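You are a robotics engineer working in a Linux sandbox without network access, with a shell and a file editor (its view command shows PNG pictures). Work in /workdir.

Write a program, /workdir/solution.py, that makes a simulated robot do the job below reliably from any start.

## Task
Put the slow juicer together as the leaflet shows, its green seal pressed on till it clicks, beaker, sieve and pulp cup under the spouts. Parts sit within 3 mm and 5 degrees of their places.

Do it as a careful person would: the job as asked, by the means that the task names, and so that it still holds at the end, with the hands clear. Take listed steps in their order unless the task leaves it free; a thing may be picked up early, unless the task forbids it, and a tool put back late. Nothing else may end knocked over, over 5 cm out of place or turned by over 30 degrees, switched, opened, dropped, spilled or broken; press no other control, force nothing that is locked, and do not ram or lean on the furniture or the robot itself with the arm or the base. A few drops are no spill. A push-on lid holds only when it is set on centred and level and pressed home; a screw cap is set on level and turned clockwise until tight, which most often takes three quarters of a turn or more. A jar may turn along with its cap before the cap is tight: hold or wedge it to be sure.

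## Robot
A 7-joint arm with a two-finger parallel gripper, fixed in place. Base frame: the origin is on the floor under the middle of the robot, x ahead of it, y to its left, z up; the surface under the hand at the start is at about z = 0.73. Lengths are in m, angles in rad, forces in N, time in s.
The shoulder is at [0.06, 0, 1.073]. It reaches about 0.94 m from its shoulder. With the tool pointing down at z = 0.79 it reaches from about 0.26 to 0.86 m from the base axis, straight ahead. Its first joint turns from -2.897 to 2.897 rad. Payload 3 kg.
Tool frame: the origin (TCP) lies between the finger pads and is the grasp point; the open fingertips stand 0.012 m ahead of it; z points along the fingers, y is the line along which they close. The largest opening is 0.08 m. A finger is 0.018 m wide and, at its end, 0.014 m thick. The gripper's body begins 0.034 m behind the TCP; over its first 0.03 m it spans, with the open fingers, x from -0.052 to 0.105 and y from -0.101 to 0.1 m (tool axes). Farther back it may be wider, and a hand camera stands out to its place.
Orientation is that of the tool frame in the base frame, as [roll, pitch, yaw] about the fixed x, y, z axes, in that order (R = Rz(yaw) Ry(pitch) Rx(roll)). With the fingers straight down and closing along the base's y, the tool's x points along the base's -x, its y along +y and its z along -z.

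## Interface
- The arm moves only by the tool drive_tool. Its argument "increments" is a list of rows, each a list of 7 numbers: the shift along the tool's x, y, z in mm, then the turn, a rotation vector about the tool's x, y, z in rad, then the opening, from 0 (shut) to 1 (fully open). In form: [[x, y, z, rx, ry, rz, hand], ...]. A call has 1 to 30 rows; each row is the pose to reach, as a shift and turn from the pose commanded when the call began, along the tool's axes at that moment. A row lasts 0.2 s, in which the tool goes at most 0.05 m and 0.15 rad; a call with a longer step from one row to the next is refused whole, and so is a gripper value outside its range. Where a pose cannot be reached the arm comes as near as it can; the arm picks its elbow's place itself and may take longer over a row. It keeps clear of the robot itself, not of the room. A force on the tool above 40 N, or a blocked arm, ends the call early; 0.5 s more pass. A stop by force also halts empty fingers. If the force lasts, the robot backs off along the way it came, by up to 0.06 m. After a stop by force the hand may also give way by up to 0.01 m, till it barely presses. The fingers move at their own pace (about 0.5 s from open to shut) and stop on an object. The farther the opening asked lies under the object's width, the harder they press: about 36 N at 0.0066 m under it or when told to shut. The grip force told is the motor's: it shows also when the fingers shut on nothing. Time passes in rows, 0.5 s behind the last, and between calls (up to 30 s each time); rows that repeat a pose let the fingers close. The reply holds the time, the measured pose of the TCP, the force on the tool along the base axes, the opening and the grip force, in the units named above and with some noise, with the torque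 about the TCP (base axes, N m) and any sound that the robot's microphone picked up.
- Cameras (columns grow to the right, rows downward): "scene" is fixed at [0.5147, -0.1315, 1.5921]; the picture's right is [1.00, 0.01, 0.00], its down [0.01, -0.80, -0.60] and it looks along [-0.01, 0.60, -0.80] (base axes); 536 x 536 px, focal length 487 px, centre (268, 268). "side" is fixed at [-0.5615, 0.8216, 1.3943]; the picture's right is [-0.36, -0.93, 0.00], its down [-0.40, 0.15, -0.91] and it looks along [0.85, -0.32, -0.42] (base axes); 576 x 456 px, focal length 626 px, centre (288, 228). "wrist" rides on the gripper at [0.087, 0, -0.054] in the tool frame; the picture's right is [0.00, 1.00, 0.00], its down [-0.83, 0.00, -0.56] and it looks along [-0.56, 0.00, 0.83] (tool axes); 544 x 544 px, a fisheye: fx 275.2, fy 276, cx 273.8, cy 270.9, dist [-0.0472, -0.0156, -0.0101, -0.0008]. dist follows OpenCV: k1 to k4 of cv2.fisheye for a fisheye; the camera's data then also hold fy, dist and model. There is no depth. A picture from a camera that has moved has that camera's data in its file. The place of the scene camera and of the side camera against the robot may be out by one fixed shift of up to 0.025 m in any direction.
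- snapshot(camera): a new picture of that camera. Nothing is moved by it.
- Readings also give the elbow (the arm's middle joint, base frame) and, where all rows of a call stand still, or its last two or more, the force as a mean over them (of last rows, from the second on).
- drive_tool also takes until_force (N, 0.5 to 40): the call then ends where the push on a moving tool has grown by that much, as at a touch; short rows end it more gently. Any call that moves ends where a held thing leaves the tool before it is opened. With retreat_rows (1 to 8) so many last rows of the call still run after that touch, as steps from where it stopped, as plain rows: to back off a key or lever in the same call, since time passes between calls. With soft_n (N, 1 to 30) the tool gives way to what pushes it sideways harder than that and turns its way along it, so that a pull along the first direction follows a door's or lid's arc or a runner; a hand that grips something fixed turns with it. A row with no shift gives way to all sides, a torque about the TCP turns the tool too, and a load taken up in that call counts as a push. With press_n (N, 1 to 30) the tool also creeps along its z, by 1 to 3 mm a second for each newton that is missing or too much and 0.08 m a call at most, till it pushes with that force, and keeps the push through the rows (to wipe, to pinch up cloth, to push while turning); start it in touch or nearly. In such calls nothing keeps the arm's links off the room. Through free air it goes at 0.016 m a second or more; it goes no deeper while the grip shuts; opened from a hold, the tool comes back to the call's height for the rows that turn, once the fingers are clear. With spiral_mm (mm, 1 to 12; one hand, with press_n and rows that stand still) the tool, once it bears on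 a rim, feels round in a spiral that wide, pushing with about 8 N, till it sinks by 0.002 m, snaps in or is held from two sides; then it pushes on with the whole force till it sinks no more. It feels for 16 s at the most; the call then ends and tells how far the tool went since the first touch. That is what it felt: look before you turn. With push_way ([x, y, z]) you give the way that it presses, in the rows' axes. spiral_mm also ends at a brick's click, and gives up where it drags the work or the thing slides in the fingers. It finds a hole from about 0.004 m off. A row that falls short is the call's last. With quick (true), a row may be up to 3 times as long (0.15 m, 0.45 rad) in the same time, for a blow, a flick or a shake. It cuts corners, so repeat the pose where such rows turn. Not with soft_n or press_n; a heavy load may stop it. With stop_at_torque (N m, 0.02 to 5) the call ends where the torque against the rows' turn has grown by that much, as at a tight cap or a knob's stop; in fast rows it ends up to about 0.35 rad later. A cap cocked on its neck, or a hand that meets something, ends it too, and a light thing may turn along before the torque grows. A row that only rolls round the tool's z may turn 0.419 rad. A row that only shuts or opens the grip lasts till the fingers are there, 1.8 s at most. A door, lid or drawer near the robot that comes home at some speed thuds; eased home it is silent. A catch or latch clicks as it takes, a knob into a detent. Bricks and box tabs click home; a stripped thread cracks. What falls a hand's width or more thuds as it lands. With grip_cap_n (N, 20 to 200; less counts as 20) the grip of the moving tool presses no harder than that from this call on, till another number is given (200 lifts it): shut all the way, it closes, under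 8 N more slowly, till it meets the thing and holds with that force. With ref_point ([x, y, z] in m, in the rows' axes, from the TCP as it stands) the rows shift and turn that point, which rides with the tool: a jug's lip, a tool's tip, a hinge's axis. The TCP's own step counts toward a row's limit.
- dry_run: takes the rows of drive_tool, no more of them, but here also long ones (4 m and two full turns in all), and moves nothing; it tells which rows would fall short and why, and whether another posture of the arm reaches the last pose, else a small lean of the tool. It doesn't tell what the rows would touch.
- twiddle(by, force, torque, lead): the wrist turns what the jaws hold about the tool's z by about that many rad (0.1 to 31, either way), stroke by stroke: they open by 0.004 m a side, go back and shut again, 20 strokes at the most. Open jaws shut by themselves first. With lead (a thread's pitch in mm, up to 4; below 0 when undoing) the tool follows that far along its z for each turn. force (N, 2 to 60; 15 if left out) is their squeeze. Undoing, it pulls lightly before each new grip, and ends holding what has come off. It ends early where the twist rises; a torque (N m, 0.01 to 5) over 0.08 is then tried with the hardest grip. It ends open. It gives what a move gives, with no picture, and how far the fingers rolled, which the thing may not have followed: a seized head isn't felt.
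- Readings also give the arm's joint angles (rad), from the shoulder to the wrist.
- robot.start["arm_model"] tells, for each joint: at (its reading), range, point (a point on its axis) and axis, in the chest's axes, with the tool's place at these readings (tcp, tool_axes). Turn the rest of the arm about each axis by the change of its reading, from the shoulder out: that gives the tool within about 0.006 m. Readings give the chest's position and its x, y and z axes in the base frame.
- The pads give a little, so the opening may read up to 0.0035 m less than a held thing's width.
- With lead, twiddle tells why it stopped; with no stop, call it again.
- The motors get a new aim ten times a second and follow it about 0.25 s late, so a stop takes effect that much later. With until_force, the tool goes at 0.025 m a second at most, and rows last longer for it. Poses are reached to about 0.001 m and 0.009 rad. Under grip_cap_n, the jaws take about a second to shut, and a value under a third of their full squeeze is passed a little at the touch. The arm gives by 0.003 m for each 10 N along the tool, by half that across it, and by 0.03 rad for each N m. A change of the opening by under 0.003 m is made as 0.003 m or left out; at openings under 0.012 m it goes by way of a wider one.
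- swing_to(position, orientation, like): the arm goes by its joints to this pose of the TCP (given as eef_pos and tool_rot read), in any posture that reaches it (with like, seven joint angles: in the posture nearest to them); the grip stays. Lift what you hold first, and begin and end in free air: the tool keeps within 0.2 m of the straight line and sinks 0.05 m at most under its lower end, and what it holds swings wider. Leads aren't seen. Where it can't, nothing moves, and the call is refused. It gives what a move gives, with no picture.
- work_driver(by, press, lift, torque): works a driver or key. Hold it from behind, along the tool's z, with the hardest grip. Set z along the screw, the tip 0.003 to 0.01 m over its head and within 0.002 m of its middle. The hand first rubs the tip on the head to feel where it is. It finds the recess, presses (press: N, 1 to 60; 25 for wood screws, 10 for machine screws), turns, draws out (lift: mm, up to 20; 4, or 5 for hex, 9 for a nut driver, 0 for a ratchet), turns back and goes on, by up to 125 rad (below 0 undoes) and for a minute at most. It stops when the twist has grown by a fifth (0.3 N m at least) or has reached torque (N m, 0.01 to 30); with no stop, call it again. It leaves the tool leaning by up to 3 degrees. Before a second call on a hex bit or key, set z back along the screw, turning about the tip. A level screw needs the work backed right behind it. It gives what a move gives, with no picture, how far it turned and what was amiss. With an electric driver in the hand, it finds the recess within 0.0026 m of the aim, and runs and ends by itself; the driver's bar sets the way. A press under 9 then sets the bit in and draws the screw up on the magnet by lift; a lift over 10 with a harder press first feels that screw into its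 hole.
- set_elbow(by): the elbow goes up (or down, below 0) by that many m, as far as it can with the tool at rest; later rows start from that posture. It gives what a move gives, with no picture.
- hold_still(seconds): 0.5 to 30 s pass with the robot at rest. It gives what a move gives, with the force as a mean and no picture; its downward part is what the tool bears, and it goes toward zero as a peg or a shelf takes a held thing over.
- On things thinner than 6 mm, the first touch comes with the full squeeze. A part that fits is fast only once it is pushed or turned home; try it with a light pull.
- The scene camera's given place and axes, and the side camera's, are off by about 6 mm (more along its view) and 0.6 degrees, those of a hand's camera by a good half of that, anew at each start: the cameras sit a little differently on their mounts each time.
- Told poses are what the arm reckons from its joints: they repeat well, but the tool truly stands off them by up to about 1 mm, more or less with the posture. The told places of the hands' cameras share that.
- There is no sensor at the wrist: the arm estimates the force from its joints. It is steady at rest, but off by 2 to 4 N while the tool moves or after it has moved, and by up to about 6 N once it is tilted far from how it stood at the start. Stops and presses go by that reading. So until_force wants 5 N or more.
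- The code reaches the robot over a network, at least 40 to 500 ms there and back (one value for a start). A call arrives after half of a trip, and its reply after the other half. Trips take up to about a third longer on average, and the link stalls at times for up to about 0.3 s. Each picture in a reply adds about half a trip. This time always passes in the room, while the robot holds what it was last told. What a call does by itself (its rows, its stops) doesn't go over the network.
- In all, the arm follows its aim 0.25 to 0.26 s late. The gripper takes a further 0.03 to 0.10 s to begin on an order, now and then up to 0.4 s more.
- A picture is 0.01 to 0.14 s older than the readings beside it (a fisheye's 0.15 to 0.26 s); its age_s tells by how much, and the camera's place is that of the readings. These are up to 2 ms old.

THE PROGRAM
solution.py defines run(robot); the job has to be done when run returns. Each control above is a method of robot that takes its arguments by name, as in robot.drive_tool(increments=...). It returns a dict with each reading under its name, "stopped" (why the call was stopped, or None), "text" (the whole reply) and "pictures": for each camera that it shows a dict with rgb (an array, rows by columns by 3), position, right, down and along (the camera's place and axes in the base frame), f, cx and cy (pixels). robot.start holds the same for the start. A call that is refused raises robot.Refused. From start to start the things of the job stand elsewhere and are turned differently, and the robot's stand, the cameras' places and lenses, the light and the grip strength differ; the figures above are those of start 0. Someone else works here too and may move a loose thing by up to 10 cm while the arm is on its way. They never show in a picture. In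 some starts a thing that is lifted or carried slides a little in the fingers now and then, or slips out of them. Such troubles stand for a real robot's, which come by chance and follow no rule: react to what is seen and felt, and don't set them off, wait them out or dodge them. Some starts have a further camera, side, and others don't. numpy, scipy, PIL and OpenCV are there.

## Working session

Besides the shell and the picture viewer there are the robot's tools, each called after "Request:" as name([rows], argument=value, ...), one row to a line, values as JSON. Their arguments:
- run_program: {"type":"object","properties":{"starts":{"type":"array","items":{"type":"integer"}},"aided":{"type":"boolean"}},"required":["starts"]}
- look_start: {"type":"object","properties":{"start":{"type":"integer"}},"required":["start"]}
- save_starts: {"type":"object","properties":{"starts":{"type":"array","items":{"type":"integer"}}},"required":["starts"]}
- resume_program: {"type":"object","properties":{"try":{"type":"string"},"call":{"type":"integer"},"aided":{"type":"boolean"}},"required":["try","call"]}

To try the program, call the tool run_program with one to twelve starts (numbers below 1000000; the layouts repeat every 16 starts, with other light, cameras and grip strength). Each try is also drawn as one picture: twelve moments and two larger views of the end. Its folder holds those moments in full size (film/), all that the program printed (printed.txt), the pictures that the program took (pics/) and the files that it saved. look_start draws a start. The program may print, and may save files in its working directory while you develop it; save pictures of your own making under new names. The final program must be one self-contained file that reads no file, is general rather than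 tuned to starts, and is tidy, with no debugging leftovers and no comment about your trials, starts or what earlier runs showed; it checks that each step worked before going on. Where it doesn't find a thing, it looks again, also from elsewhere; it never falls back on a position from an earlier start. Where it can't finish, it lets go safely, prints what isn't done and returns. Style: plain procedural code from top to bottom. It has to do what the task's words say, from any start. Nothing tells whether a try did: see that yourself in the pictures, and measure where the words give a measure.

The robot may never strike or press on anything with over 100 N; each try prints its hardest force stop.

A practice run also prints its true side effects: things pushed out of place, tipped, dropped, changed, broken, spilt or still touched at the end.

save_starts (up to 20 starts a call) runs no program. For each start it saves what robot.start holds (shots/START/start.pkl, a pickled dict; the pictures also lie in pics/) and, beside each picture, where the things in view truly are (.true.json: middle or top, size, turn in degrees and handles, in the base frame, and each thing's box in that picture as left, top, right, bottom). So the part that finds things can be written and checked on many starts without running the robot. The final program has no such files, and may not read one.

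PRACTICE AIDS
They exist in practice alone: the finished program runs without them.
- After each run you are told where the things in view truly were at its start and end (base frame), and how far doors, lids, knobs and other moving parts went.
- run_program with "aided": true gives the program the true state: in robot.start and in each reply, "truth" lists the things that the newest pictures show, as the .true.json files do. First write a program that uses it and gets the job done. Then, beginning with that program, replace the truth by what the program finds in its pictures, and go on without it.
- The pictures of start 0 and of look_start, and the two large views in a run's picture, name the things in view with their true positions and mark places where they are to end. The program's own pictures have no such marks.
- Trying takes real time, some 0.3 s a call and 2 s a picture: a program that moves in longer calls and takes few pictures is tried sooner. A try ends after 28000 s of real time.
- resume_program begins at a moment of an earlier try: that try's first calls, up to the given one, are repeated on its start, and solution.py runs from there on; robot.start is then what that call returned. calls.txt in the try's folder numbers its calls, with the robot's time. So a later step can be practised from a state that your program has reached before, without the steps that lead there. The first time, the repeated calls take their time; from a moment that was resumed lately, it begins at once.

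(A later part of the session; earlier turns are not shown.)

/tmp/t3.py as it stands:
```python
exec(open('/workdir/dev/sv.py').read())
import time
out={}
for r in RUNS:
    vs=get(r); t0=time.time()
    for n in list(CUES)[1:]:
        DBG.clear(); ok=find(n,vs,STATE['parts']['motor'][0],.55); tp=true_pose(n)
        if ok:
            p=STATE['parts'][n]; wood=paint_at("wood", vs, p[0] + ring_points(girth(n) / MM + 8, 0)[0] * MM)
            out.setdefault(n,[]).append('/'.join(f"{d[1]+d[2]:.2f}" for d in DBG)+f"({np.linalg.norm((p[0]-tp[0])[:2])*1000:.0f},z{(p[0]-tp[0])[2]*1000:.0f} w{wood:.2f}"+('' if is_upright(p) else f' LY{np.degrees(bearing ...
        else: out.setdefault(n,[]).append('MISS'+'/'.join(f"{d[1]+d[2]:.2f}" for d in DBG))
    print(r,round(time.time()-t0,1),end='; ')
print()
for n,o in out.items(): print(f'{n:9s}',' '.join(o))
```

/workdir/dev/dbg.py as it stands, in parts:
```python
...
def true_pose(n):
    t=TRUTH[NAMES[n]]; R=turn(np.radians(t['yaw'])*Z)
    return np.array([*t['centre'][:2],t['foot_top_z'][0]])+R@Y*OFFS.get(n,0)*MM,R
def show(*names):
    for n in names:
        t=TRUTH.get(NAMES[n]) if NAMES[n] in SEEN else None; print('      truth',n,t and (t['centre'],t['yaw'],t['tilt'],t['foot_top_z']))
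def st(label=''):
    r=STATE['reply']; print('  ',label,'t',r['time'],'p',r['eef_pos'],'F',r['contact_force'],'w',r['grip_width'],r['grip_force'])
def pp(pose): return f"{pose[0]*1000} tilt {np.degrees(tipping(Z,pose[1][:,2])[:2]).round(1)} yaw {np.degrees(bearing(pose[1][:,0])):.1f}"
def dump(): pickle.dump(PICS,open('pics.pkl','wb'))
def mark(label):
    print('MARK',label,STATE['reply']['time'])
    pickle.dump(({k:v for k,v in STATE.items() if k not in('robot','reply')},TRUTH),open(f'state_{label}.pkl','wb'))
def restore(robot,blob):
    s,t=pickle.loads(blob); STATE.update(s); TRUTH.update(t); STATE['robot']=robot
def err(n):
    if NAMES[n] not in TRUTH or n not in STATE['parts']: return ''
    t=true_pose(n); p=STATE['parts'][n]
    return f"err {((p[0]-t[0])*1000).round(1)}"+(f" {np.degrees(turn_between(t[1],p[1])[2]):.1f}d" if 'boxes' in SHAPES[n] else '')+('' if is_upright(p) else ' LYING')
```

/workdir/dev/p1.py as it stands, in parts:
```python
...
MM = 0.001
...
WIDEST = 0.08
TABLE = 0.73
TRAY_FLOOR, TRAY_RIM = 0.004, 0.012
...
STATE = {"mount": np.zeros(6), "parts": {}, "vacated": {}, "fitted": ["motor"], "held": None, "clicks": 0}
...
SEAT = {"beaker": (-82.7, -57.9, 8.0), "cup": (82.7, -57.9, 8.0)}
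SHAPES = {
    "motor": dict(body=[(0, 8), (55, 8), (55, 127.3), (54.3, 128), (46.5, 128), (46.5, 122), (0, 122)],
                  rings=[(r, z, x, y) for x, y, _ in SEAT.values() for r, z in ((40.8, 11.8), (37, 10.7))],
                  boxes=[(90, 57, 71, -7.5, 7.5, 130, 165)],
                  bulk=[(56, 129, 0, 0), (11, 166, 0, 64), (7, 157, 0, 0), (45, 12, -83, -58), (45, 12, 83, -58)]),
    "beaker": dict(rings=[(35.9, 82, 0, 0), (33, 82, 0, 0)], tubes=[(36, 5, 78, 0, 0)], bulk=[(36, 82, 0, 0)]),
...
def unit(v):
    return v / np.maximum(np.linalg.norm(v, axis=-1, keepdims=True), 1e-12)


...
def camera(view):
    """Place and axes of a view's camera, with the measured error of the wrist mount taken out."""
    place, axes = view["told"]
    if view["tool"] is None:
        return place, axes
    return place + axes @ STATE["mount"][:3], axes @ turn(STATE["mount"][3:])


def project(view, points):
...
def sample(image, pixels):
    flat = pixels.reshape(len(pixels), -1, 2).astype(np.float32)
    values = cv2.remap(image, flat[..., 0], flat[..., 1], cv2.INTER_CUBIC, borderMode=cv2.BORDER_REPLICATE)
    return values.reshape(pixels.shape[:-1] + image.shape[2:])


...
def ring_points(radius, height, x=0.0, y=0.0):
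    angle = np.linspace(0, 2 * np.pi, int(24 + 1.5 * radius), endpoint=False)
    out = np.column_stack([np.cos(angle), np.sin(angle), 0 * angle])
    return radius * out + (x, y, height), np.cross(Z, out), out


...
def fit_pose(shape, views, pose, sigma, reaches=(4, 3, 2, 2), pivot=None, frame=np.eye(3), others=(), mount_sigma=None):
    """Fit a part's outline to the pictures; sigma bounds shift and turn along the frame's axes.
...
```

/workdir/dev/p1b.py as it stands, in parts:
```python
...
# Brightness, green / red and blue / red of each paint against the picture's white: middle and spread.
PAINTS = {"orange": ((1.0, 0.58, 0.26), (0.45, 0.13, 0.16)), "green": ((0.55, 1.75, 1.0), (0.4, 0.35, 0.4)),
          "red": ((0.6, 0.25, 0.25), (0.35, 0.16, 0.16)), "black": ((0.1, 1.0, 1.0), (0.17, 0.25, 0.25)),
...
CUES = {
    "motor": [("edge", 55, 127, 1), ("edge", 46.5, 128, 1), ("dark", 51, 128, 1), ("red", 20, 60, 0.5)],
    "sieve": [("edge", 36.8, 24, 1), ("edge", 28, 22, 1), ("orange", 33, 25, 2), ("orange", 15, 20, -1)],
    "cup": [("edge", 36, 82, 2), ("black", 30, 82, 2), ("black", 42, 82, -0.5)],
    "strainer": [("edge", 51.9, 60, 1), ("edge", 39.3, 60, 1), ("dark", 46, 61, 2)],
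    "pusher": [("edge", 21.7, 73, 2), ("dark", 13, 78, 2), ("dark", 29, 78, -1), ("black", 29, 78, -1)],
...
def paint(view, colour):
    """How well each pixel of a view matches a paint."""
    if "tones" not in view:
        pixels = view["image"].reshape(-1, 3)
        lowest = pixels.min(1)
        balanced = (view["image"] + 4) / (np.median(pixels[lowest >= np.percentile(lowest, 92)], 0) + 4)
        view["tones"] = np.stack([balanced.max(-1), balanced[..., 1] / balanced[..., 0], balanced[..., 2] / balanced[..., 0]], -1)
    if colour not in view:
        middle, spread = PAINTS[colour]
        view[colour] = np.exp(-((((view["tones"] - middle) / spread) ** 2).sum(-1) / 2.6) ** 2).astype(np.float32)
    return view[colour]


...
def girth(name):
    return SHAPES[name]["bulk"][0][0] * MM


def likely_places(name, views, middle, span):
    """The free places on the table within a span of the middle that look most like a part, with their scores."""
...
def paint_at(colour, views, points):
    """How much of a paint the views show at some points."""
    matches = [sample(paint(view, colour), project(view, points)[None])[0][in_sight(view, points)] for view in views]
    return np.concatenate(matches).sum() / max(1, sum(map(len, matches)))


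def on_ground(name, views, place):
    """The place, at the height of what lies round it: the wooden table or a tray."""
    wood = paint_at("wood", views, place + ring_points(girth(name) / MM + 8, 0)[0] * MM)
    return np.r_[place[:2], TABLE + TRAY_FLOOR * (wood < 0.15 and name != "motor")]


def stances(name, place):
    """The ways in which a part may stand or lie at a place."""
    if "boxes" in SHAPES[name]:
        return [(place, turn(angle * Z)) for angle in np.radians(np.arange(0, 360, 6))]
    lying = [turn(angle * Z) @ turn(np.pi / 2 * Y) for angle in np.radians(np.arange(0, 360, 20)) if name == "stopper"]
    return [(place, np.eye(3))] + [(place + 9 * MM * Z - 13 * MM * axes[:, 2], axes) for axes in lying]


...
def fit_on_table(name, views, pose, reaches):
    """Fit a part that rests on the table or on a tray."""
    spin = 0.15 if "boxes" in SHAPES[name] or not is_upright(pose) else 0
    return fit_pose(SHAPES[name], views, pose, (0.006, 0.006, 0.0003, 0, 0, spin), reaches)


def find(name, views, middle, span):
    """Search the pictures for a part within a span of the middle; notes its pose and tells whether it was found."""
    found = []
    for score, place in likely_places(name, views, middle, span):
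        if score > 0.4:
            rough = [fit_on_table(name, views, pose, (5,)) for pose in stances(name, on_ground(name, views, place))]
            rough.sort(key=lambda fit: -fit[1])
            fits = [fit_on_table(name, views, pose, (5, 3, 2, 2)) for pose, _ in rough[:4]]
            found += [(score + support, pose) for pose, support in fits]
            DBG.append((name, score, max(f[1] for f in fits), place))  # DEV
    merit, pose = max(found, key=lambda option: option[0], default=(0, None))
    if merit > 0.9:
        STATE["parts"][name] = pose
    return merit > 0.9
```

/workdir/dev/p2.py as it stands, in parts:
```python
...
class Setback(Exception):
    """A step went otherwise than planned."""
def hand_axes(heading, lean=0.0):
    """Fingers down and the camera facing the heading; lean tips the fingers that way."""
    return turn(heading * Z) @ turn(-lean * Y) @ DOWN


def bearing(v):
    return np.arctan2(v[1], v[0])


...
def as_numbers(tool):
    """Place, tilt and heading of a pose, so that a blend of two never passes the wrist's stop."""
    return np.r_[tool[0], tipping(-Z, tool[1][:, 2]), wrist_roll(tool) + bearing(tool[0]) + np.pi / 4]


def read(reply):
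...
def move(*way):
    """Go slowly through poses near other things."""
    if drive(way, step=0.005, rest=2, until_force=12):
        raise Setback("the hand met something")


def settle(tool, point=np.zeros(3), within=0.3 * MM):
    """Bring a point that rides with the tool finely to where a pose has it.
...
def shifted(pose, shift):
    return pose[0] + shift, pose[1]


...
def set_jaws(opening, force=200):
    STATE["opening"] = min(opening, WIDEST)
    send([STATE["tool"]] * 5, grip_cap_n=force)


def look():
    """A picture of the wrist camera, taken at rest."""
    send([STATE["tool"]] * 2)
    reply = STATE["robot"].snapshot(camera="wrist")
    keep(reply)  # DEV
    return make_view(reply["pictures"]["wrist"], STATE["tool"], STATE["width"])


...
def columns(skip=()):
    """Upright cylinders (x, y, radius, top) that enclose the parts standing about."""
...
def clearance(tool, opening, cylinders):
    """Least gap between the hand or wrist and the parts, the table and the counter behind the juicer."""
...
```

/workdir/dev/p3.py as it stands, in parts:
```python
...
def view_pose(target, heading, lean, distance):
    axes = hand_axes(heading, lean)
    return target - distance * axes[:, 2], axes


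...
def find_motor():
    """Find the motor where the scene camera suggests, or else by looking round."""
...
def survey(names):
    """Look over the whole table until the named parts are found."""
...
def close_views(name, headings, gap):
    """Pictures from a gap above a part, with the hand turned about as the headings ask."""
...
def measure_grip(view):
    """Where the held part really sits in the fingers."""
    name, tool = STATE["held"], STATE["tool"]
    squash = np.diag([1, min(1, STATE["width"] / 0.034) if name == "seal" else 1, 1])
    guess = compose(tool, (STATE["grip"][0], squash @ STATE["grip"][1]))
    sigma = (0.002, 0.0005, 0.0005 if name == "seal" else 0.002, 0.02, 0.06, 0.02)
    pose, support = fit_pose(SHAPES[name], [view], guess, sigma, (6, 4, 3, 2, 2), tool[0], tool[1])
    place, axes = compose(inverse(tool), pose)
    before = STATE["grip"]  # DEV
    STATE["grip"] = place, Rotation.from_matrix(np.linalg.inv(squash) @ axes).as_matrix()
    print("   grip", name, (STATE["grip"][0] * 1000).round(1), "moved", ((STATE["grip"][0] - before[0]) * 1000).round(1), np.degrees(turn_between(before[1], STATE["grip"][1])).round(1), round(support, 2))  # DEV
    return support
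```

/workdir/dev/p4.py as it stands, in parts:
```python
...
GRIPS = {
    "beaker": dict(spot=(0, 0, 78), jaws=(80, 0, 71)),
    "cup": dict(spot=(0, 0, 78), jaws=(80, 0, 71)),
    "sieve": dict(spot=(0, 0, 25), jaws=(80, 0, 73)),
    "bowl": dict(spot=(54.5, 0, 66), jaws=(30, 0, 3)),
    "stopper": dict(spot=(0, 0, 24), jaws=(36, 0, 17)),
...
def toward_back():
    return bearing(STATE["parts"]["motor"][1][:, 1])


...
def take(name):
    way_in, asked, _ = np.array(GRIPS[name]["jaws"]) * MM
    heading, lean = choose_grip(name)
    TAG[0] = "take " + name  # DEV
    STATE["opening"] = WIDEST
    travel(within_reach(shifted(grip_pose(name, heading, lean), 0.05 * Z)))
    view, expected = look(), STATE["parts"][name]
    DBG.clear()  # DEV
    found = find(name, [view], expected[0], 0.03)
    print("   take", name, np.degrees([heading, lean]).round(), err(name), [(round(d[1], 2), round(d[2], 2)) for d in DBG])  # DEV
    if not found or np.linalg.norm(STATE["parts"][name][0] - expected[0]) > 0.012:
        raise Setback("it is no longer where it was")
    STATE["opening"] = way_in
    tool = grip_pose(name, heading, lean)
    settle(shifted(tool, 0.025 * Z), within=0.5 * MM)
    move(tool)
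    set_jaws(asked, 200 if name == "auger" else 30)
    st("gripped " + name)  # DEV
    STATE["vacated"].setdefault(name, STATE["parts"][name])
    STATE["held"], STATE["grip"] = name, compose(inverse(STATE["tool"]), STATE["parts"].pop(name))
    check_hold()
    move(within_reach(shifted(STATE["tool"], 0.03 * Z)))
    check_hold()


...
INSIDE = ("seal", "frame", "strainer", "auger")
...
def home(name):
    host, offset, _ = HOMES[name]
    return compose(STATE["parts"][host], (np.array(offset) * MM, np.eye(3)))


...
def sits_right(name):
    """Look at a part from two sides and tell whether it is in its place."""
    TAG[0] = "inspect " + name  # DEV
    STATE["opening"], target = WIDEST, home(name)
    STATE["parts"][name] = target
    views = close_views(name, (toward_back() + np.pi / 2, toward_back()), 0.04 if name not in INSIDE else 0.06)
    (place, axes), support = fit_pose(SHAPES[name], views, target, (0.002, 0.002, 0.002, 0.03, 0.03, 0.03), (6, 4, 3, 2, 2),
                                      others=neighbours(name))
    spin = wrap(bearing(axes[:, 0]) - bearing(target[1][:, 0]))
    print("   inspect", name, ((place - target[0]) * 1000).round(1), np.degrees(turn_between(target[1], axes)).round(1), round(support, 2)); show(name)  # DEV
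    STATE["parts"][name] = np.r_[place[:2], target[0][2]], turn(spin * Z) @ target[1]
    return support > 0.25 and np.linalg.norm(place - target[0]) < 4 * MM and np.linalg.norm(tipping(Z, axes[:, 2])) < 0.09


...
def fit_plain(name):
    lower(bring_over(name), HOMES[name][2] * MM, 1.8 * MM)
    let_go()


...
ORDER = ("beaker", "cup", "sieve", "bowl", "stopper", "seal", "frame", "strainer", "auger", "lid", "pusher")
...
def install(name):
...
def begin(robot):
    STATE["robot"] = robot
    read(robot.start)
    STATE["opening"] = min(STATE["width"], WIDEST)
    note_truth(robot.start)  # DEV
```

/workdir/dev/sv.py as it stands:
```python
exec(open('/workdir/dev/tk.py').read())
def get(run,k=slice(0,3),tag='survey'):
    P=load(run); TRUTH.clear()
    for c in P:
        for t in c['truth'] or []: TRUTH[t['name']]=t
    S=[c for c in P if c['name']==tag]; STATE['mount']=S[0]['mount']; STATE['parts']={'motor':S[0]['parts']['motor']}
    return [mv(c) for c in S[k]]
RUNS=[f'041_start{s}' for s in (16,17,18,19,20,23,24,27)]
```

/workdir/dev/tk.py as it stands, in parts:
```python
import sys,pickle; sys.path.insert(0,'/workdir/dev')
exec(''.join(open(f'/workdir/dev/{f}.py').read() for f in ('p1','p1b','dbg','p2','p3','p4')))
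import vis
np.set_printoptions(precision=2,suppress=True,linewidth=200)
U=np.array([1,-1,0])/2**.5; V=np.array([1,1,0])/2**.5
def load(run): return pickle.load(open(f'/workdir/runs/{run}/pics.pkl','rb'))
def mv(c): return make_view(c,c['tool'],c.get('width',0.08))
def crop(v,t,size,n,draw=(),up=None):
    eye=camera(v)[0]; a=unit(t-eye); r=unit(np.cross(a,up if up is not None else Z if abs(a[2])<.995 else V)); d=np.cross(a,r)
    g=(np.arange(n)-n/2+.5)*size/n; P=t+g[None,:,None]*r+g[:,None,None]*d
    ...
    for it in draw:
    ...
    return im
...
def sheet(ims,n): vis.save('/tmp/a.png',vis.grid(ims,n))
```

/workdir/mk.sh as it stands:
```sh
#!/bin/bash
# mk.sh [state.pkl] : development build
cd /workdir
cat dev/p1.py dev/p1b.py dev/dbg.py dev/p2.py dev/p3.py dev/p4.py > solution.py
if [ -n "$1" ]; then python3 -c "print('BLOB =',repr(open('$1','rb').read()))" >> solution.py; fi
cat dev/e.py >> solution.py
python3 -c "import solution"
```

```bash
cd /workdir; cut -c1-200 runs/043_start13/printed.txt | head -90
```

```text
   motor err [ 0.1 -1.7 -0.7] 0.3d 0.81 7 [ 0.5838 -0.6172 -3.7228 -4.3541  3.5079  2.9765]
  survey []
   take beaker [50.  0.] err [-0.5 -0.9 -0.6] [(np.float32(0.58), np.float32(0.72))]
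   gripped beaker t 105.0 p [0.5676, 0.2234, 0.8109] F [2.3, -0.1, 0.7] w 0.0713 31.3
MARK beaker_held 107.5
   grip beaker [-0.9 -1.2 77.4] moved [-1.3 -0.8 -0.1] [ 0.1 -0.3 -0. ] 0.88
   down beaker [0. 0. 0.]: high by 0.5 t 124.2 p [0.3371, 0.3834, 0.8152] F [3.2, 0.8, -1.3] w 0.0713 31.4
   inspect beaker [ 0.5  0.3 -0.5] [ 0.2 -0.1  0. ] 0.77
      truth beaker ([0.338, 0.384, 0.779], -90.0, 0, [0.738, 0.82])
MARK beaker 145.3
   take cup [50.  0.] err [ 0.3 -0.7 -0.5] [(np.float32(0.81), np.float32(0.67))]
   gripped cup t 167.5 p [0.6466, 0.0925, 0.8115] F [0.9, -1.0, 0.1] w 0.0713 31.0
MARK cup_held 170.0
   grip cup [ 1.  -0.1 77.6] moved [ 0.3 -0.4 -0.5] [ 0.1 -0.4 -0. ] 0.8
   down cup [0. 0. 0.]: high by 0.5 t 196.2 p [0.4555, 0.2673, 0.8154] F [1.3, -0.1, 0.6] w 0.0713 31.4
   inspect cup [0.2 0.2 0.1] [0.  0.1 0. ] 0.85
      truth cup ([0.456, 0.267, 0.779], -111.0, 0, [0.738, 0.82])
MARK cup 214.7
   take sieve [60.  0.] err [ 0.3 -0.9 -0.3] [(np.float32(0.81), np.float32(0.86))]
   gripped sieve t 235.0 p [0.6707, 0.2697, 0.7589] F [0.7, -1.9, -1.2] w 0.0728 30.3
MARK sieve_held 237.5
   grip sieve [-0.2 -0.8 25.5] moved [-1.1 -0.7  0.3] [ 0.1 -0.  -0. ] 0.72
   down sieve [0. 0. 0.]: high by -0.2 t 261.7 p [0.3382, 0.3841, 0.8287] F [-0.1, -0.2, 1.4] w 0.0722 28.8
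   inspect sieve [ 0.6 -0.1  0.4] [-0.4 -0.1 -0. ] 0.89
      truth sieve ([0.339, 0.384, 0.817], -19.0, 0, [0.804, 0.83])
MARK sieve 282.3
   take bowl [46.  0.] err [-0.9 -2.1 -0.1] 2.5d [(np.float32(0.56), np.float32(0.54))]
   gripped bowl t 302.2 p [0.1831, 0.4444, 0.7999] F [2.1, -1.6, 2.0] w 0.0037 31.3
MARK bowl_held 304.7
   grip bowl [ 1.4 52.8 66.5] moved [-0.6 -1.5  0.8] [ 0.6 -0.2  0.8] 0.48
   down bowl [0. 0. 0.]: high by 2.1 t 316.8 p [0.4749, 0.3286, 0.9196] F [-0.2, 1.8, -1.8] w 0.0037 30.9
   down bowl [1.2 0.  0. ]: high by 1.9 t 325.9 p [0.4762, 0.328, 0.9194] F [-2.5, 3.1, -1.4] w 0.0037 31.1
   down bowl [-1.2  0.   0. ]: high by 2.2 t 332.1 p [0.4744, 0.328, 0.9197] F [-1.3, 0.5, -3.7] w 0.0037 30.6
   down bowl [-0.6  1.   0. ]: high by 0.9 t 342.7 p [0.4751, 0.3291, 0.9184] F [0.5, -3.8, -0.2] w 0.0037 30.8
   inspect bowl [ 0.1  0.6 -0.2] [ 0.3  0.1 -0.6] 0.58
      truth bowl ([0.44, 0.369, 0.892], -46.0, 0, [0.852, 0.932])
MARK bowl 361.3
   take stopper [50.  0.] err [10.3 14.2  9.1] LYING [(np.float32(0.84), np.float32(0.52))]
Traceback (most recent call last):
  File "solution.py", line 1150, in run
    install(name)
    ~~~~~~~^^^^^^
  File "solution.py", line 1127, in install
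    fetch(name)
    ~~~~~^^^^^^
  File "solution.py", line 1120, in fetch
    take(name)
    ~~~~^^^^^^
  File "solution.py", line 883, in take
    raise Setback("it is no longer where it was")
<run_path>.Setback: it is no longer where it was
```

```bash
cd /workdir; cat > /tmp/t10.py <<'E'
exec(open('/workdir/dev/sv.py').read())
ims=[]
P=load('043_start13')
for c in P:
    for t in c['truth'] or []: TRUTH[t['name']]=t
for c in P:
    if c['name'] in('take stopper','locate stopper'):
        STATE['mount']=c['mount']; STATE['parts']=dict(c['parts']); v=mv(c); tp=true_pose('stopper'); print(c['name'],err('stopper'))
        find('stopper',[v],tp[0],.03); p=STATE['parts']['stopper']
        up=fit_on_table('stopper',[v],tp,(5,3,2,2)); print(up[1],fit_on_table('stopper',[v],p,(2,2))[1])
        ims+=[crop(v,tp[0]+.01*Z,.06,300),crop(v,tp[0]+.01*Z,.06,300,[(SHAPES['stopper'],up[0])]),crop(v,tp[0]+.01*Z,.06,300,[(SHAPES['stopper'],p)])]
sheet(ims,3)
E
python3 /tmp/t10.py
```

```text
locate stopper err [-0.1 -0.1  0. ]
0.9151257 0.8947014
take stopper err [ 0.3 -0.5 -4. ]
0.9385389 0.9240974
```

View /tmp/a.png

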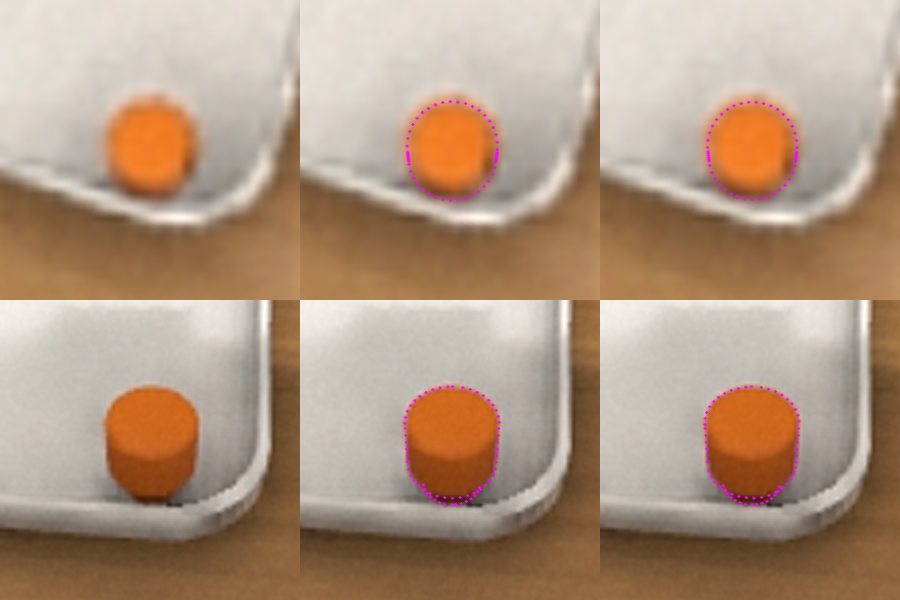

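```bash
cd /workdir; python3 - <<'E'
s=open('/workdir/dev/p1b.py').read()
s=s.replace('''    wood = paint_at("wood", views, place + ring_points(girth(name) / MM + 8, 0)[0] * MM)
    return np.r_[place[:2], TABLE + TRAY_FLOOR * (wood < 0.15 and name != "motor")]''','''    ring = place + ring_points(girth(name) / MM + 6, 0)[0] * MM
    on_tray = name != "motor" and paint_at("pale", views, ring) > paint_at("wood", views, ring)
    return np.r_[place[:2], TABLE + TRAY_FLOOR * on_tray]''')
a=s.index('def find(')
s=s[:a]+'''def find(name, views, middle, span):
    """Search the pictures for a part within a span of the middle; notes its pose and tells whether it was found."""
    found = []
    for score, place in likely_places(name, views, middle, span):
        if score > 0.42:
            wide = max(5, int(max(0.007 * view["f"] / np.linalg.norm(camera(view)[0] - place) for view in views)))
            rough = [fit_on_table(name, views, pose, (wide, wide // 2 + 1)) for pose in stances(name, on_ground(name, views, place))]
            guesses = [pose for pose, _ in sorted(rough, key=lambda fit: -fit[1])[:4]] + [rough[0][0]]
            fits = [fit_on_table(name, views, pose, (wide // 2 + 2, 3, 2, 2)) for pose in guesses]
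            found += [(score + support, pose) for pose, support in fits]
            DBG.append((name, float(score), float(max(f[1] for f in fits)), place))  # DEV
    merit, pose = max(found, key=lambda option: option[0], default=(0, None))
    if merit > 0.9:
        STATE["parts"][name] = pose
    return merit > 0.9
'''
open('/workdir/dev/p1b.py','w').write(s)
E
cat > /tmp/t9.py <<'E'
exec(open('/workdir/dev/sv.py').read())
import time
seen=set()
for r in ('043_start13','016_start13','035_start13','040_start13'):
    P=load(r); TRUTH.clear()
    for c in P:
        for t in c['truth'] or []: TRUTH[t['name']]=t
        if c['name'][:4] in('take','loca') and (r,c['name']) not in seen and not c.get('held'):
            seen.add((r,c['name'])); n=c['name'].split()[1]; STATE['mount']=c['mount']; STATE['parts']=dict(c['parts']); v=mv(c)
            if n not in STATE['parts']: continue
            DBG.clear(); t0=time.time(); ok=find(n,[v],STATE['parts'][n][0],.03 if c['name'][0]=='t' else .13)
            print(r[:3],c['name'],ok,err(n),[(round(d[1],2),round(d[2],2)) for d in DBG],round(time.time()-t0,1))
E
python3 /tmp/t9.py; python3 /tmp/t3.py | sed 's/z-0/z0/g; s/w-0/w0/g; s/,z0//g; s/ w0\...//g'
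```

```text
043 locate beaker True err [-0.7 -0.9 -0. ] [(0.71, 0.47)] 0.1
043 take beaker True err [-0.5 -0.9 -0.6] [(0.58, 0.72)] 0.1
043 locate cup True err [ 0.9  0.3 -0.1] [(0.92, 0.49)] 0.1
043 take cup True err [ 0.3 -0.7 -0.5] [(0.81, 0.67)] 0.1
043 locate sieve True err [ 1.3 -0.4 -0. ] [(0.94, 0.92)] 0.1
043 take sieve True err [ 0.3 -1.  -0.3] [(0.81, 0.86)] 0.1
043 locate bowl True err [-0.8 -1.6  0.1] 0.9d [(0.58, 0.56)] 0.6
043 take bowl True err [-0.9 -2.1 -0.1] 2.5d [(0.56, 0.53)] 0.6
043 locate stopper True err [-0.1 -1.1  0. ] [(0.93, 0.91)] 0.2
043 take stopper True err [-0.6 -1.3 -0.1] [(0.84, 0.92)] 0.2
035 take stopper True err [-0.4 -0.8 -0. ] [(0.83, 0.94)] 0.2
035 take frame True err [ 0.2 -1.  -0.2] [(0.7, 0.63)] 0.1
035 take strainer True err [ 0.5 -0.8  0.3] [(0.77, 0.85)] 0.1
040 take auger True err [ 5.9  1.9 -0.1] [(0.6, 0.41)] 0.1
040 take lid True err [-0.4 -0.6 -0.2] 0.2d [(0.6, 0.66), (0.51, 0.3), (0.43, 0.38)] 1.2
040 take pusher True err [-0.2 -1.5 -0.1] [(0.67, 0.63)] 0.1
041_start16 17.8; 041_start17 17.9; 041_start18 17.9; 041_start19 17.5; 041_start20 16.6; 041_start23 17.8; 041_start24 17.6; 041_start27 17.1; 
sieve     1.50(2) 1.63(2) 1.74(2) 1.46(5) 1.55(4) 1.71(1) 1.65(2) 1.65(1)
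cup       1.36/0.68(3) 1.42/0.80/0.76(1) 1.39/0.76/0.68(2) 1.34/0.80(4) 1.33/0.69/0.79(4) 1.42/0.85(2) 1.37/0.87/0.81(3) 1.29/1.02/0.66(2)
strainer  1.56/0.69(1) 1.68/0.78(1) 1.75/0.74/0.65(1) 1.48/0.74(3) 1.51/0.64/0.69(1) 1.76(1) 1.70/0.72/0.72(1) 1.69(2)
pusher    1.34(2) 1.43(1) 1.37(2) 1.28(4) 1.35(4) 1.43(1) 1.46(2) 1.25(1)
bowl      1.09(2) 1.28(1) 1.22(1) 1.15(1) 1.12(1) 1.13(1) 1.21(0) 1.21(2)
frame     1.23(2) 1.38(1) 1.37(2) 1.24(3) 1.20(1) 1.36(1) 1.37(1) 1.32(2)
lid       1.00/0.73/0.73(3) 1.27/0.82/0.81(1) 1.27/0.82/0.80(2) 1.08/0.77/0.60(3) 1.17/0.81/0.85(3) 1.22/0.77/0.80(1) 1.25/0.78/0.59(1) 1.25/0.79/0.85(1)
beaker    1.15/0.75/0.83(2) 1.26(1) 1.23(3) 1.06(4) 1.20/0.77(3) 1.23(1) 1.20(1) 1.24/0.68(0)
auger     1.32/0.73(2) 1.30/0.80/0.79(3) 1.32(2) 1.29/0.83(5) 1.29/0.95(4) 1.38/0.81(3) 1.26/0.82(3) 1.30(4)
seal      1.34(2) 1.77(1) 1.57(2) 1.33(6) 1.42(4) 1.57(0) 1.63(2) 1.58(2)
stopper   1.32(9,z13 LY-132) 1.75(1) 1.60(1) 1.24(2) 1.71(2) 1.54(1) 1.39(2) 1.62(2)
```

```bash
cd /workdir; cat > /tmp/t10.py <<'E'
exec(open('/workdir/dev/sv.py').read())
ims=[]
for r,n,sz in (('040_start13','auger',.11),('043_start13','bowl',.2)):
  P=load(r)
  for c in P:
    for t in c['truth'] or []: TRUTH[t['name']]=t
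    if c['name']=='take '+n:
        STATE['mount']=c['mount']; STATE['parts']=dict(c['parts']); v=mv(c); tp=true_pose(n); print(c['name'],err(n))
        up=fit_on_table(n,[v],STATE['parts'][n],(5,3,2,2))
        find(n,[v],tp[0],.03); p=STATE['parts'][n]
        STATE['parts'][n]=up[0]; print(up[1],err(n))
        ims+=[crop(v,tp[0]+.03*Z,sz,330),crop(v,tp[0]+.03*Z,sz,330,[(SHAPES[n],up[0])]),crop(v,tp[0]+.03*Z,sz,330,[(SHAPES[n],p)])]; break
sheet(ims,3)
E
python3 /tmp/t10.py
```

```text
take auger err [-0.  -0.6 -0.1]
0.567237 err [-0.  -0.9 -0.1]
take bowl err [-0.8 -1.6  0.1] 0.9d
0.52127355 err [-0.8 -2.2 -0.1] 0.6d
```

View /tmp/a.png

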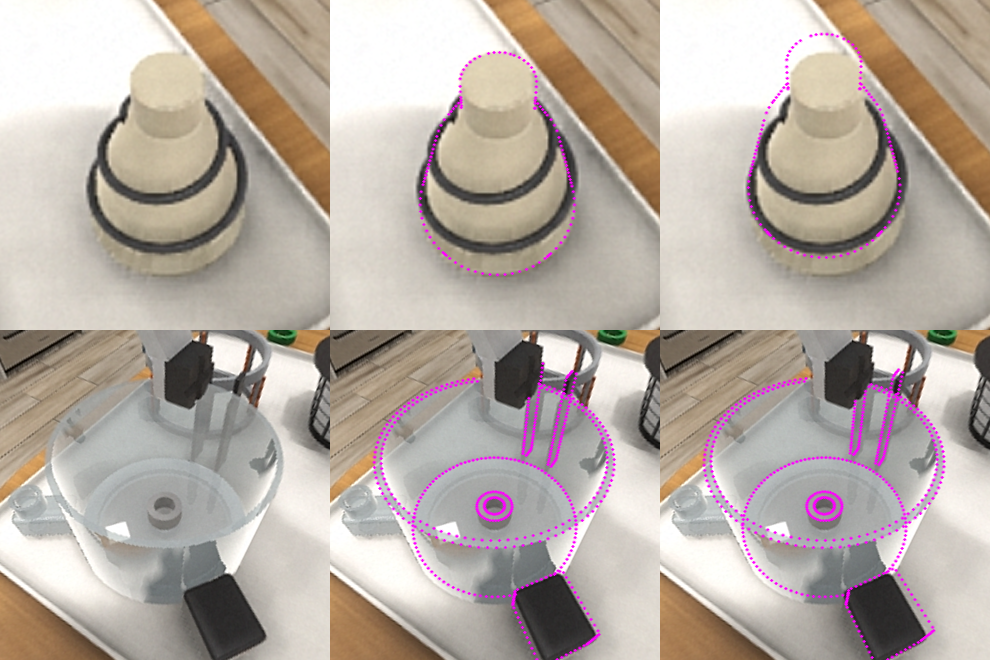

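```bash
cd /workdir; python3 - <<'E'
s=open('/workdir/dev/p4.py').read()
s=s.replace('''    if not found or np.linalg.norm(STATE["parts"][name][0] - expected[0]) > 0.012:
        raise Setback("it is no longer where it was")
''','''    if not found or np.linalg.norm(STATE["parts"][name][0] - expected[0]) > 0.012:
        raise Setback("it is no longer where it was")
    fits = [fit_on_table(name, [view], pose, (5, 3, 2, 2)) for pose in (expected, STATE["parts"][name])]
    STATE["parts"][name] = fits[int(fits[1][1] > fits[0][1] + 0.04)][0]
    print("        ", err(name), [round(float(f[1]), 2) for f in fits])  # DEV
''')
s=s.replace('''    views = close_views(name, (toward_back() + np.pi / 2, toward_back()), 0.04 if name not in INSIDE else 0.06)''','''    headings = (toward_back() + np.pi / 2, toward_back()) if name in ("bowl", "lid") else (as_numbers(STATE["tool"])[6],)
    views = close_views(name, headings, 0.04)''')
s=s.replace("HOMES[name][2] * MM, 1.8 * MM)","HOMES[name][2] * MM, (2.2 if name in SEAT else 3.5) * MM)")
open('/workdir/dev/p4.py','w').write(s)
s=open('/workdir/dev/p3.py').read()
s=s.replace("0.02, 0.06, 0.02)","0.02, 0.06, 0.04)")
open('/workdir/dev/p3.py','w').write(s)
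E
cat > dev/e.py <<'E'


def run(robot):
    try:
        if 'BLOB' in globals():
            restore(robot,BLOB); begin(robot)
            if STATE['held']: STATE['opening']=GRIPS[STATE['held']]['jaws'][1]*MM
        else:
            begin(robot); STATE['opening']=WIDEST
            find_motor()
            survey(list(CUES)[1:]); mark('survey')
        for name in ORDER:
            if name not in STATE['fitted']: install(name)
    finally:
        dump()
E
cat > callat.sh <<'E'
#!/bin/bash
# callat.sh run label : call number of a mark
t=$(grep "^MARK $2 " /workdir/runs/$1/printed.txt | tail -1 | cut -d' ' -f3); grep -E "[ =]$t( |s|$|:)" /workdir/runs/$1/calls.txt | cut -c1-120
E
chmod +x callat.sh; tail -3 runs/043_start13/calls.txt | cut -c1-150; ./callat.sh 043_start13 bowl; ./mk.sh runs/043_start13/state_bowl.pkl
```

```text
201 373.3 s drive_tool
202 374.4 s drive_tool
203 374.6 s snapshot
194 361.3 s drive_tool
```

Request:
resume_program(try="043_start13", call=195, aided=true)

```text
start 13: the program crashed; ended at 458 s after 56 calls; force stops 0; side effects: none; picture: runs/044_start13/film.png
truly, at the start (base frame, m): juicer motor middle [0.427, 0.357, 0.812], turned -45.0 degrees; juicer bowl middle [0.147, 0.486, 0.774], turned -45.0 degrees; wiper frame middle [0.207, 0.606, 0.762], turned -45.0 degrees; juicer strainer middle [0.322, 0.54, 0.765], turned -45.0 degrees; auger middle [0.581, 0.021, 0.771], turned -45.0 degrees; chute lid middle [0.5, 0.123, 0.781], turned -45.0 degrees; fruit pusher middle [0.713, 0.153, 0.773], turned -172.0 degrees; spout stopper middle [0.181, 0.346, 0.745], turned 173.0 degrees; juice beaker middle [0.568, 0.224, 0.775], turned -45.0 degrees; pulp cup middle [0.646, 0.093, 0.775], turned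 -147.0 degrees; froth sieve middle [0.67, 0.27, 0.747], turned 41.0 degrees; green seal middle [0.346, 0.717, 0.734], turned 33.0 degrees; left draining tray middle [0.224, 0.532, 0.736], turned -45.0 degrees; right draining tray middle [0.603, 0.153, 0.736], turned -45.0 degrees; juicer leaflet middle [0.761, 0.651, 1.033], turned -46.0 degrees
truly, at the end (base frame, m): juicer motor middle [0.428, 0.357, 0.812], turned -45.0 degrees; juicer bowl middle [0.441, 0.369, 0.892], turned -45.0 degrees; wiper frame middle [0.207, 0.606, 0.762], turned -45.0 degrees; juicer strainer middle [0.322, 0.54, 0.765], turned -45.0 degrees; auger middle [0.581, 0.02, 0.771], turned -45.0 degrees; chute lid middle [0.5, 0.123, 0.781], turned -45.0 degrees; fruit pusher middle [0.713, 0.153, 0.773], turned -172.0 degrees; spout stopper middle [0.359, 0.381, 0.891], turned 139.0 degrees; juice beaker middle [0.338, 0.384, 0.779], turned -90.0 degrees; pulp cup middle [0.456, 0.267, 0.779], turned -111.0 degrees; froth sieve middle [0.339, 0.384, 0.817], turned -19.0 degrees; green seal middle [0.346, 0.717, 0.734], turned 33.0 degrees; lever board middle [0.426, 0.692, 0.604], turned -45.0 degrees; left draining tray middle [0.224, 0.532, 0.736], turned -45.0 degrees; coffee mill middle [0.58, 0.891, 0.982], turned 45.0 degrees; coffee mill drawer middle [0.599, 0.872, 0.944], slid to -0.0 (shut 0.0, open 0.07)
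truly, parts that move: coffee mill drawer slides from 0 (shut) to 70 (open) mm: -0 at the start, -0 to -0 on the way, -0 at the end
   take stopper [50.  0.] err [-0.7 -1.2 -0. ] [(0.84, 0.88)]
         err [-0.8 -1.3 -0. ] [0.9, 0.9]
   gripped stopper t 381.1 p [0.18, 0.3445, 0.7581] F [0.1, 0.1, -0.3] w 0.0167 30.6
MARK stopper_held 383.6
   grip stopper [-1.3 -0.7 24.5] moved [-1.  -0.7  0.4] [ 0.7 -0.2  0.1] 0.74
   down stopper [0. 0. 0.]: high by 7.3 t 405.5 p [0.3568, 0.3814, 0.9102] F [1.9, -0.3, 3.4] w 0.0167 31.4
      press -0.9@4 -1.7@8 -1.9@10 -5.6@8 -6.4@12 -7.6@14
   stopper top high by 3.6 t 426.4 p [0.3577, 0.3814, 0.9159] F [0.2, -2.0, 1.8] w 0.0 24.6
      press -0.9@3 -1.2@9 -1.4@12 -2.1@16 -2.5@20 -2.5@26
   inspect stopper [ 1.3 -0.5  0.8] [-0.   0.4 -0. ] 0.8
      truth stopper ([0.359, 0.381, 0.891], 139.0, 8, [0.879, 0.904])
MARK stopper 442.9
   take seal [40.  0.] err [-0.2 -0.5  0. ] []
Traceback (most recent call last):
  File "solution.py", line 1160, in run
    if name not in STATE['fitted']: install(name)
                                    ~~~~~~~^^^^^^
  File "solution.py", line 1133, in install
    fetch(name)
    ~~~~~^^^^^^
  File "solution.py", line 1126, in fetch
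    take(name)
    ~~~~^^^^^^
  File "solution.py", line 885, in take
    raise Setback("it is no longer where it was")
<run_path>.Setback: it is no longer where it was
```

```bash
cd /workdir; cut -c1-200 runs/044_start13/printed.txt | head -50
```

```text
   take stopper [50.  0.] err [-0.7 -1.2 -0. ] [(0.84, 0.88)]
         err [-0.8 -1.3 -0. ] [0.9, 0.9]
   gripped stopper t 381.1 p [0.18, 0.3445, 0.7581] F [0.1, 0.1, -0.3] w 0.0167 30.6
MARK stopper_held 383.6
   grip stopper [-1.3 -0.7 24.5] moved [-1.  -0.7  0.4] [ 0.7 -0.2  0.1] 0.74
   down stopper [0. 0. 0.]: high by 7.3 t 405.5 p [0.3568, 0.3814, 0.9102] F [1.9, -0.3, 3.4] w 0.0167 31.4
      press -0.9@4 -1.7@8 -1.9@10 -5.6@8 -6.4@12 -7.6@14
   stopper top high by 3.6 t 426.4 p [0.3577, 0.3814, 0.9159] F [0.2, -2.0, 1.8] w 0.0 24.6
      press -0.9@3 -1.2@9 -1.4@12 -2.1@16 -2.5@20 -2.5@26
   inspect stopper [ 1.3 -0.5  0.8] [-0.   0.4 -0. ] 0.8
      truth stopper ([0.359, 0.381, 0.891], 139.0, 8, [0.879, 0.904])
MARK stopper 442.9
   take seal [40.  0.] err [-0.2 -0.5  0. ] []
Traceback (most recent call last):
  File "solution.py", line 1160, in run
    if name not in STATE['fitted']: install(name)
                                    ~~~~~~~^^^^^^
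  File "solution.py", line 1133, in install
    fetch(name)
    ~~~~~^^^^^^
  File "solution.py", line 1126, in fetch
    take(name)
    ~~~~^^^^^^
  File "solution.py", line 885, in take
    raise Setback("it is no longer where it was")
<run_path>.Setback: it is no longer where it was
```

```bash
cd /workdir; cat > /tmp/t10.py <<'E'
exec(open('/workdir/dev/sv.py').read())
ims=[]
P=load('044_start13')
for c in P:
    for t in c['truth'] or []: TRUTH[t['name']]=t
    STATE['mount']=c['mount']; STATE['parts']=dict(c['parts']); v=mv(c)
    px=v['image'].reshape(-1,3); lo=px.min(1); print(c['name'],np.median(px[lo>=np.percentile(lo,92)],0))
    if c['name']=='take seal':
        p=c['parts']['seal'][0]; paint(v,'green'); print(sample(v['tones'],project(v,p+np.array([[(.014,0,.009),(-.014,0,.009),(.04,0,0)]])))[0], likely_places('seal',[v],p,.03))
        ims+=[cv2.resize(c['rgb'],(400,400))]
    if c['name']=='inspect stopper':
        h=home('stopper'); f=fit_pose(SHAPES['stopper'],[v],h,(.002,.002,.001,.15,.15,0),(6,4,3,2,2)); print(pp(f[0]),f[1])
        ims+=[crop(v,h[0]+.01*Z,.06,400),crop(v,h[0]+.01*Z,.06,400,[(SHAPES['stopper'],f[0])])]
sheet(ims,3)
E
python3 /tmp/t10.py
```

```text
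locate stopper [237.25 232.08 226.59]
take stopper [244.16 239.68 234.98]
put stopper [220.76 215.4  208.47]
inspect stopper [226.52 221.09 214.88]
[359.25 380.06 878.5 ] tilt [0.4 3.5] yaw -45.4 0.83322614
locate seal [227.01 221.67 215.52]
take seal [210.27 204.86 198.35]
[[0.53 2.61 1.39]
 [0.53 2.81 1.48]
 [0.65 0.73 0.44]] [(np.float32(0.35628074), array([0.34, 0.71, 0.73])), (np.float32(0.037488658), array([0.32, 0.74, 0.73])), (np.float32(0.033067107), array([0.37, 0.7 , 0.73]))]
```

View /tmp/a.png

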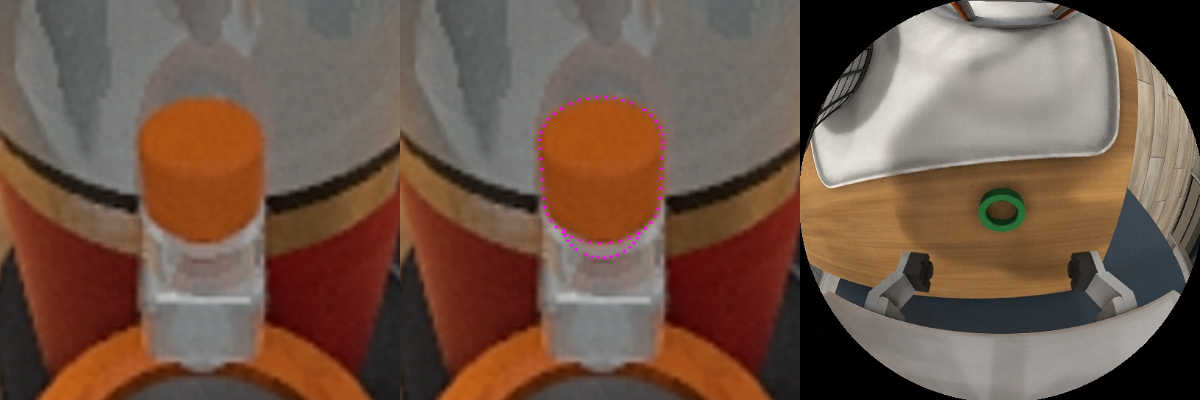

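```bash
cd /workdir; python3 - <<'E'
s=open('/workdir/dev/p1b.py').read()
s=s.replace('"green": ((0.55, 1.75, 1.0), (0.4, 0.35, 0.4))','"green": ((0.55, 1.9, 1.1), (0.4, 0.42, 0.4))')
s=s.replace('''        view["tones"] = np.stack([balanced.max(-1), balanced[..., 1] / balanced[..., 0], balanced[..., 2] / balanced[..., 0]], -1)''','''        view["tones"] = np.dstack([balanced.max(-1), np.minimum(balanced[..., 1:] / balanced[..., :1], (2.1, 1.35))])''')
open('/workdir/dev/p1b.py','w').write(s)
E
cp dev/e.py dev/e_main.py; cat > dev/e.py <<'E'


def see():
    TAG[0]='x'; h=home('stopper'); STATE['parts']['stopper']=h; rad=unit((h[0]-STATE['parts']['bowl'][0])*(1,1,0)); views=[]
    STATE['opening']=WIDEST
    for a in (-50,50):
        move(view_pose(h[0]+.022*Z,bearing(-rad)+np.radians(a),0,.045)); views.append(look())
    f=fit_pose(SHAPES['stopper'],views,h,(.002,.002,.002,.15,.15,0),(6,4,3,2,2),h[0]+.015*Z)
    F=np.array([rad,np.cross(Z,rad),Z]); print('  SEE foot(rad,tan,z)',(F@(f[0][0]-h[0])*1000).round(1),'lean',np.degrees(F@f[0][1][:,2])[:2].round(1),round(f[1],2)); show('stopper','bowl')
    return f[0],rad
def run(robot):
    try:
        restore(robot,BLOB); begin(robot)
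        p,rad=see()
        for a in (35,-35,35):
            tool=(p[0]+p[1][:,2]*.024,hand_axes(bearing(-rad)+np.radians(a))); print(clearance(tool,.024,columns(['stopper'])))
            STATE['opening']=.024; move(shifted(tool,.03*Z)); settle(shifted(tool,.018*Z),within=.5*MM); move(tool)
            set_jaws(0,30); st('squeeze'); set_jaws(.024); move(shifted(tool,.04*Z))
            p,rad=see()
    finally:
        dump()
E
./callat.sh 044_start13 stopper; ./mk.sh runs/044_start13/state_stopper.pkl
```

```text
242 442.9 s drive_tool
```

Request:
resume_program(try="044_start13", call=243, aided=true)

```text
start 13: the program crashed; ended at 486 s after 22 calls; force stops 0; side effects: sj bowl is still touched; picture: runs/045_start13/film.png
truly, at the start (base frame, m): juicer motor middle [0.427, 0.357, 0.812], turned -45.0 degrees; juicer bowl middle [0.147, 0.486, 0.774], turned -45.0 degrees; wiper frame middle [0.207, 0.606, 0.762], turned -45.0 degrees; juicer strainer middle [0.322, 0.54, 0.765], turned -45.0 degrees; auger middle [0.581, 0.021, 0.771], turned -45.0 degrees; chute lid middle [0.5, 0.123, 0.781], turned -45.0 degrees; fruit pusher middle [0.713, 0.153, 0.773], turned -172.0 degrees; spout stopper middle [0.181, 0.346, 0.745], turned 173.0 degrees; juice beaker middle [0.568, 0.224, 0.775], turned -45.0 degrees; pulp cup middle [0.646, 0.093, 0.775], turned -147.0 degrees; froth sieve middle [0.67, 0.27, 0.747], turned 41.0 degrees; green seal middle [0.346, 0.717, 0.734], turned 33.0 degrees; left draining tray middle [0.224, 0.532, 0.736], turned -45.0 degrees; right draining tray middle [0.603, 0.153, 0.736], turned -45.0 degrees; juicer leaflet middle [0.761, 0.651, 1.033], turned -46.0 degrees
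truly, at the end (base frame, m): juicer motor middle [0.428, 0.357, 0.812], turned -45.0 degrees; juicer bowl middle [0.441, 0.368, 0.892], turned -44.0 degrees; wiper frame middle [0.207, 0.606, 0.762], turned -45.0 degrees; juicer strainer middle [0.322, 0.54, 0.765], turned -45.0 degrees; auger middle [0.581, 0.02, 0.771], turned -45.0 degrees; chute lid middle [0.5, 0.123, 0.781], turned -45.0 degrees; fruit pusher middle [0.713, 0.153, 0.773], turned -172.0 degrees; spout stopper middle [0.359, 0.379, 0.891], turned 139.0 degrees; juice beaker middle [0.338, 0.384, 0.779], turned -90.0 degrees; pulp cup middle [0.456, 0.267, 0.779], turned -111.0 degrees; froth sieve middle [0.339, 0.384, 0.817], turned -19.0 degrees; green seal middle [0.346, 0.717, 0.734], turned 33.0 degrees; left draining tray middle [0.224, 0.532, 0.736], turned -45.0 degrees; right draining tray middle [0.603, 0.153, 0.736], turned -45.0 degrees; lever board middle [0.426, 0.692, 0.604], turned -45.0 degrees
  SEE foot(rad,tan,z) [-0.5  0.7  1.2] lean [-4.6 -1.8] 0.84
      truth stopper ([0.359, 0.381, 0.891], 139.0, 8, [0.879, 0.904])
      truth bowl ([0.441, 0.369, 0.892], -45.0, 0, [0.852, 0.932])
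-0.0008481985015428295
   squeeze t 462.2 p [0.3603, 0.3805, 0.9045] F [-0.2, 1.3, 3.5] w 0.017 30.9
  SEE foot(rad,tan,z) [-0.5  2.3  1.1] lean [-4.9 -1.6] 0.86
      truth stopper ([0.359, 0.379, 0.891], 139.0, 8, [0.879, 0.904])
      truth bowl ([0.441, 0.369, 0.892], -44.0, 0, [0.852, 0.932])
-0.0010191882042789313
Traceback (most recent call last):
  File "solution.py", line 1164, in run
    STATE['opening']=.024; move(shifted(tool,.03*Z)); settle(shifted(tool,.018*Z),within=.5*MM); move(tool)
                                                                                                 ~~~~^^^^^^
  File "solution.py", line 560, in move
    raise Setback("the hand met something")
<run_path>.Setback: the hand met something
```

```bash
cd /workdir; cat > /tmp/t10.py <<'E'
exec(open('/workdir/dev/sv.py').read())
ims=[]
P=load('045_start13')
for k in (0,2):
    c=P[k]; STATE['mount']=c['mount']; STATE['parts']=dict(c['parts']); views=[mv(c),mv(P[k+1])]
    h=home('stopper'); rad=unit((h[0]-STATE['parts']['bowl'][0])*(1,1,0)); F=np.array([rad,np.cross(Z,rad),Z])
    for shape in (SHAPES['stopper'],dict(body=[(0,8),(8.8,8),(8.8,20.6),(7.5,22),(0,22)]),dict(body=[(0,8),(8.8,8),(8.8,21.6),(8.4,22),(0,22)],rings=[(8.7,21.8,0,0)])):
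        f=fit_pose(shape,views,h,(.003,.003,.002,.3,.3,0),(6,4,3,2,2,2),h[0]+.015*Z)
        print((F@(f[0][0]-h[0])*1000).round(1),'lean',np.degrees(F@f[0][1][:,2])[:2].round(1),round(f[1],2))
    if k==0:
        for v in views: ims+=[crop(v,h[0]+.012*Z,.045,300),crop(v,h[0]+.012*Z,.045,300,[(shape,f[0])])]
sheet(ims,4)
E
python3 /tmp/t10.py
```

```text
[-0.4  0.8  1.2] lean [-4.9 -2.2] 0.84
[-0.1  0.7  1.2] lean [-6.2 -2. ] 0.94
[-0.2  0.9 -0. ] lean [-5.4 -2.4] 0.74
[-0.3  2.2  1.1] lean [-6.  -1.3] 0.86
[-0.1  2.5  1.1] lean [-6.6 -2.3] 0.95
[-0.3  2.5 -0.1] lean [-5.6 -2.1] 0.68
```

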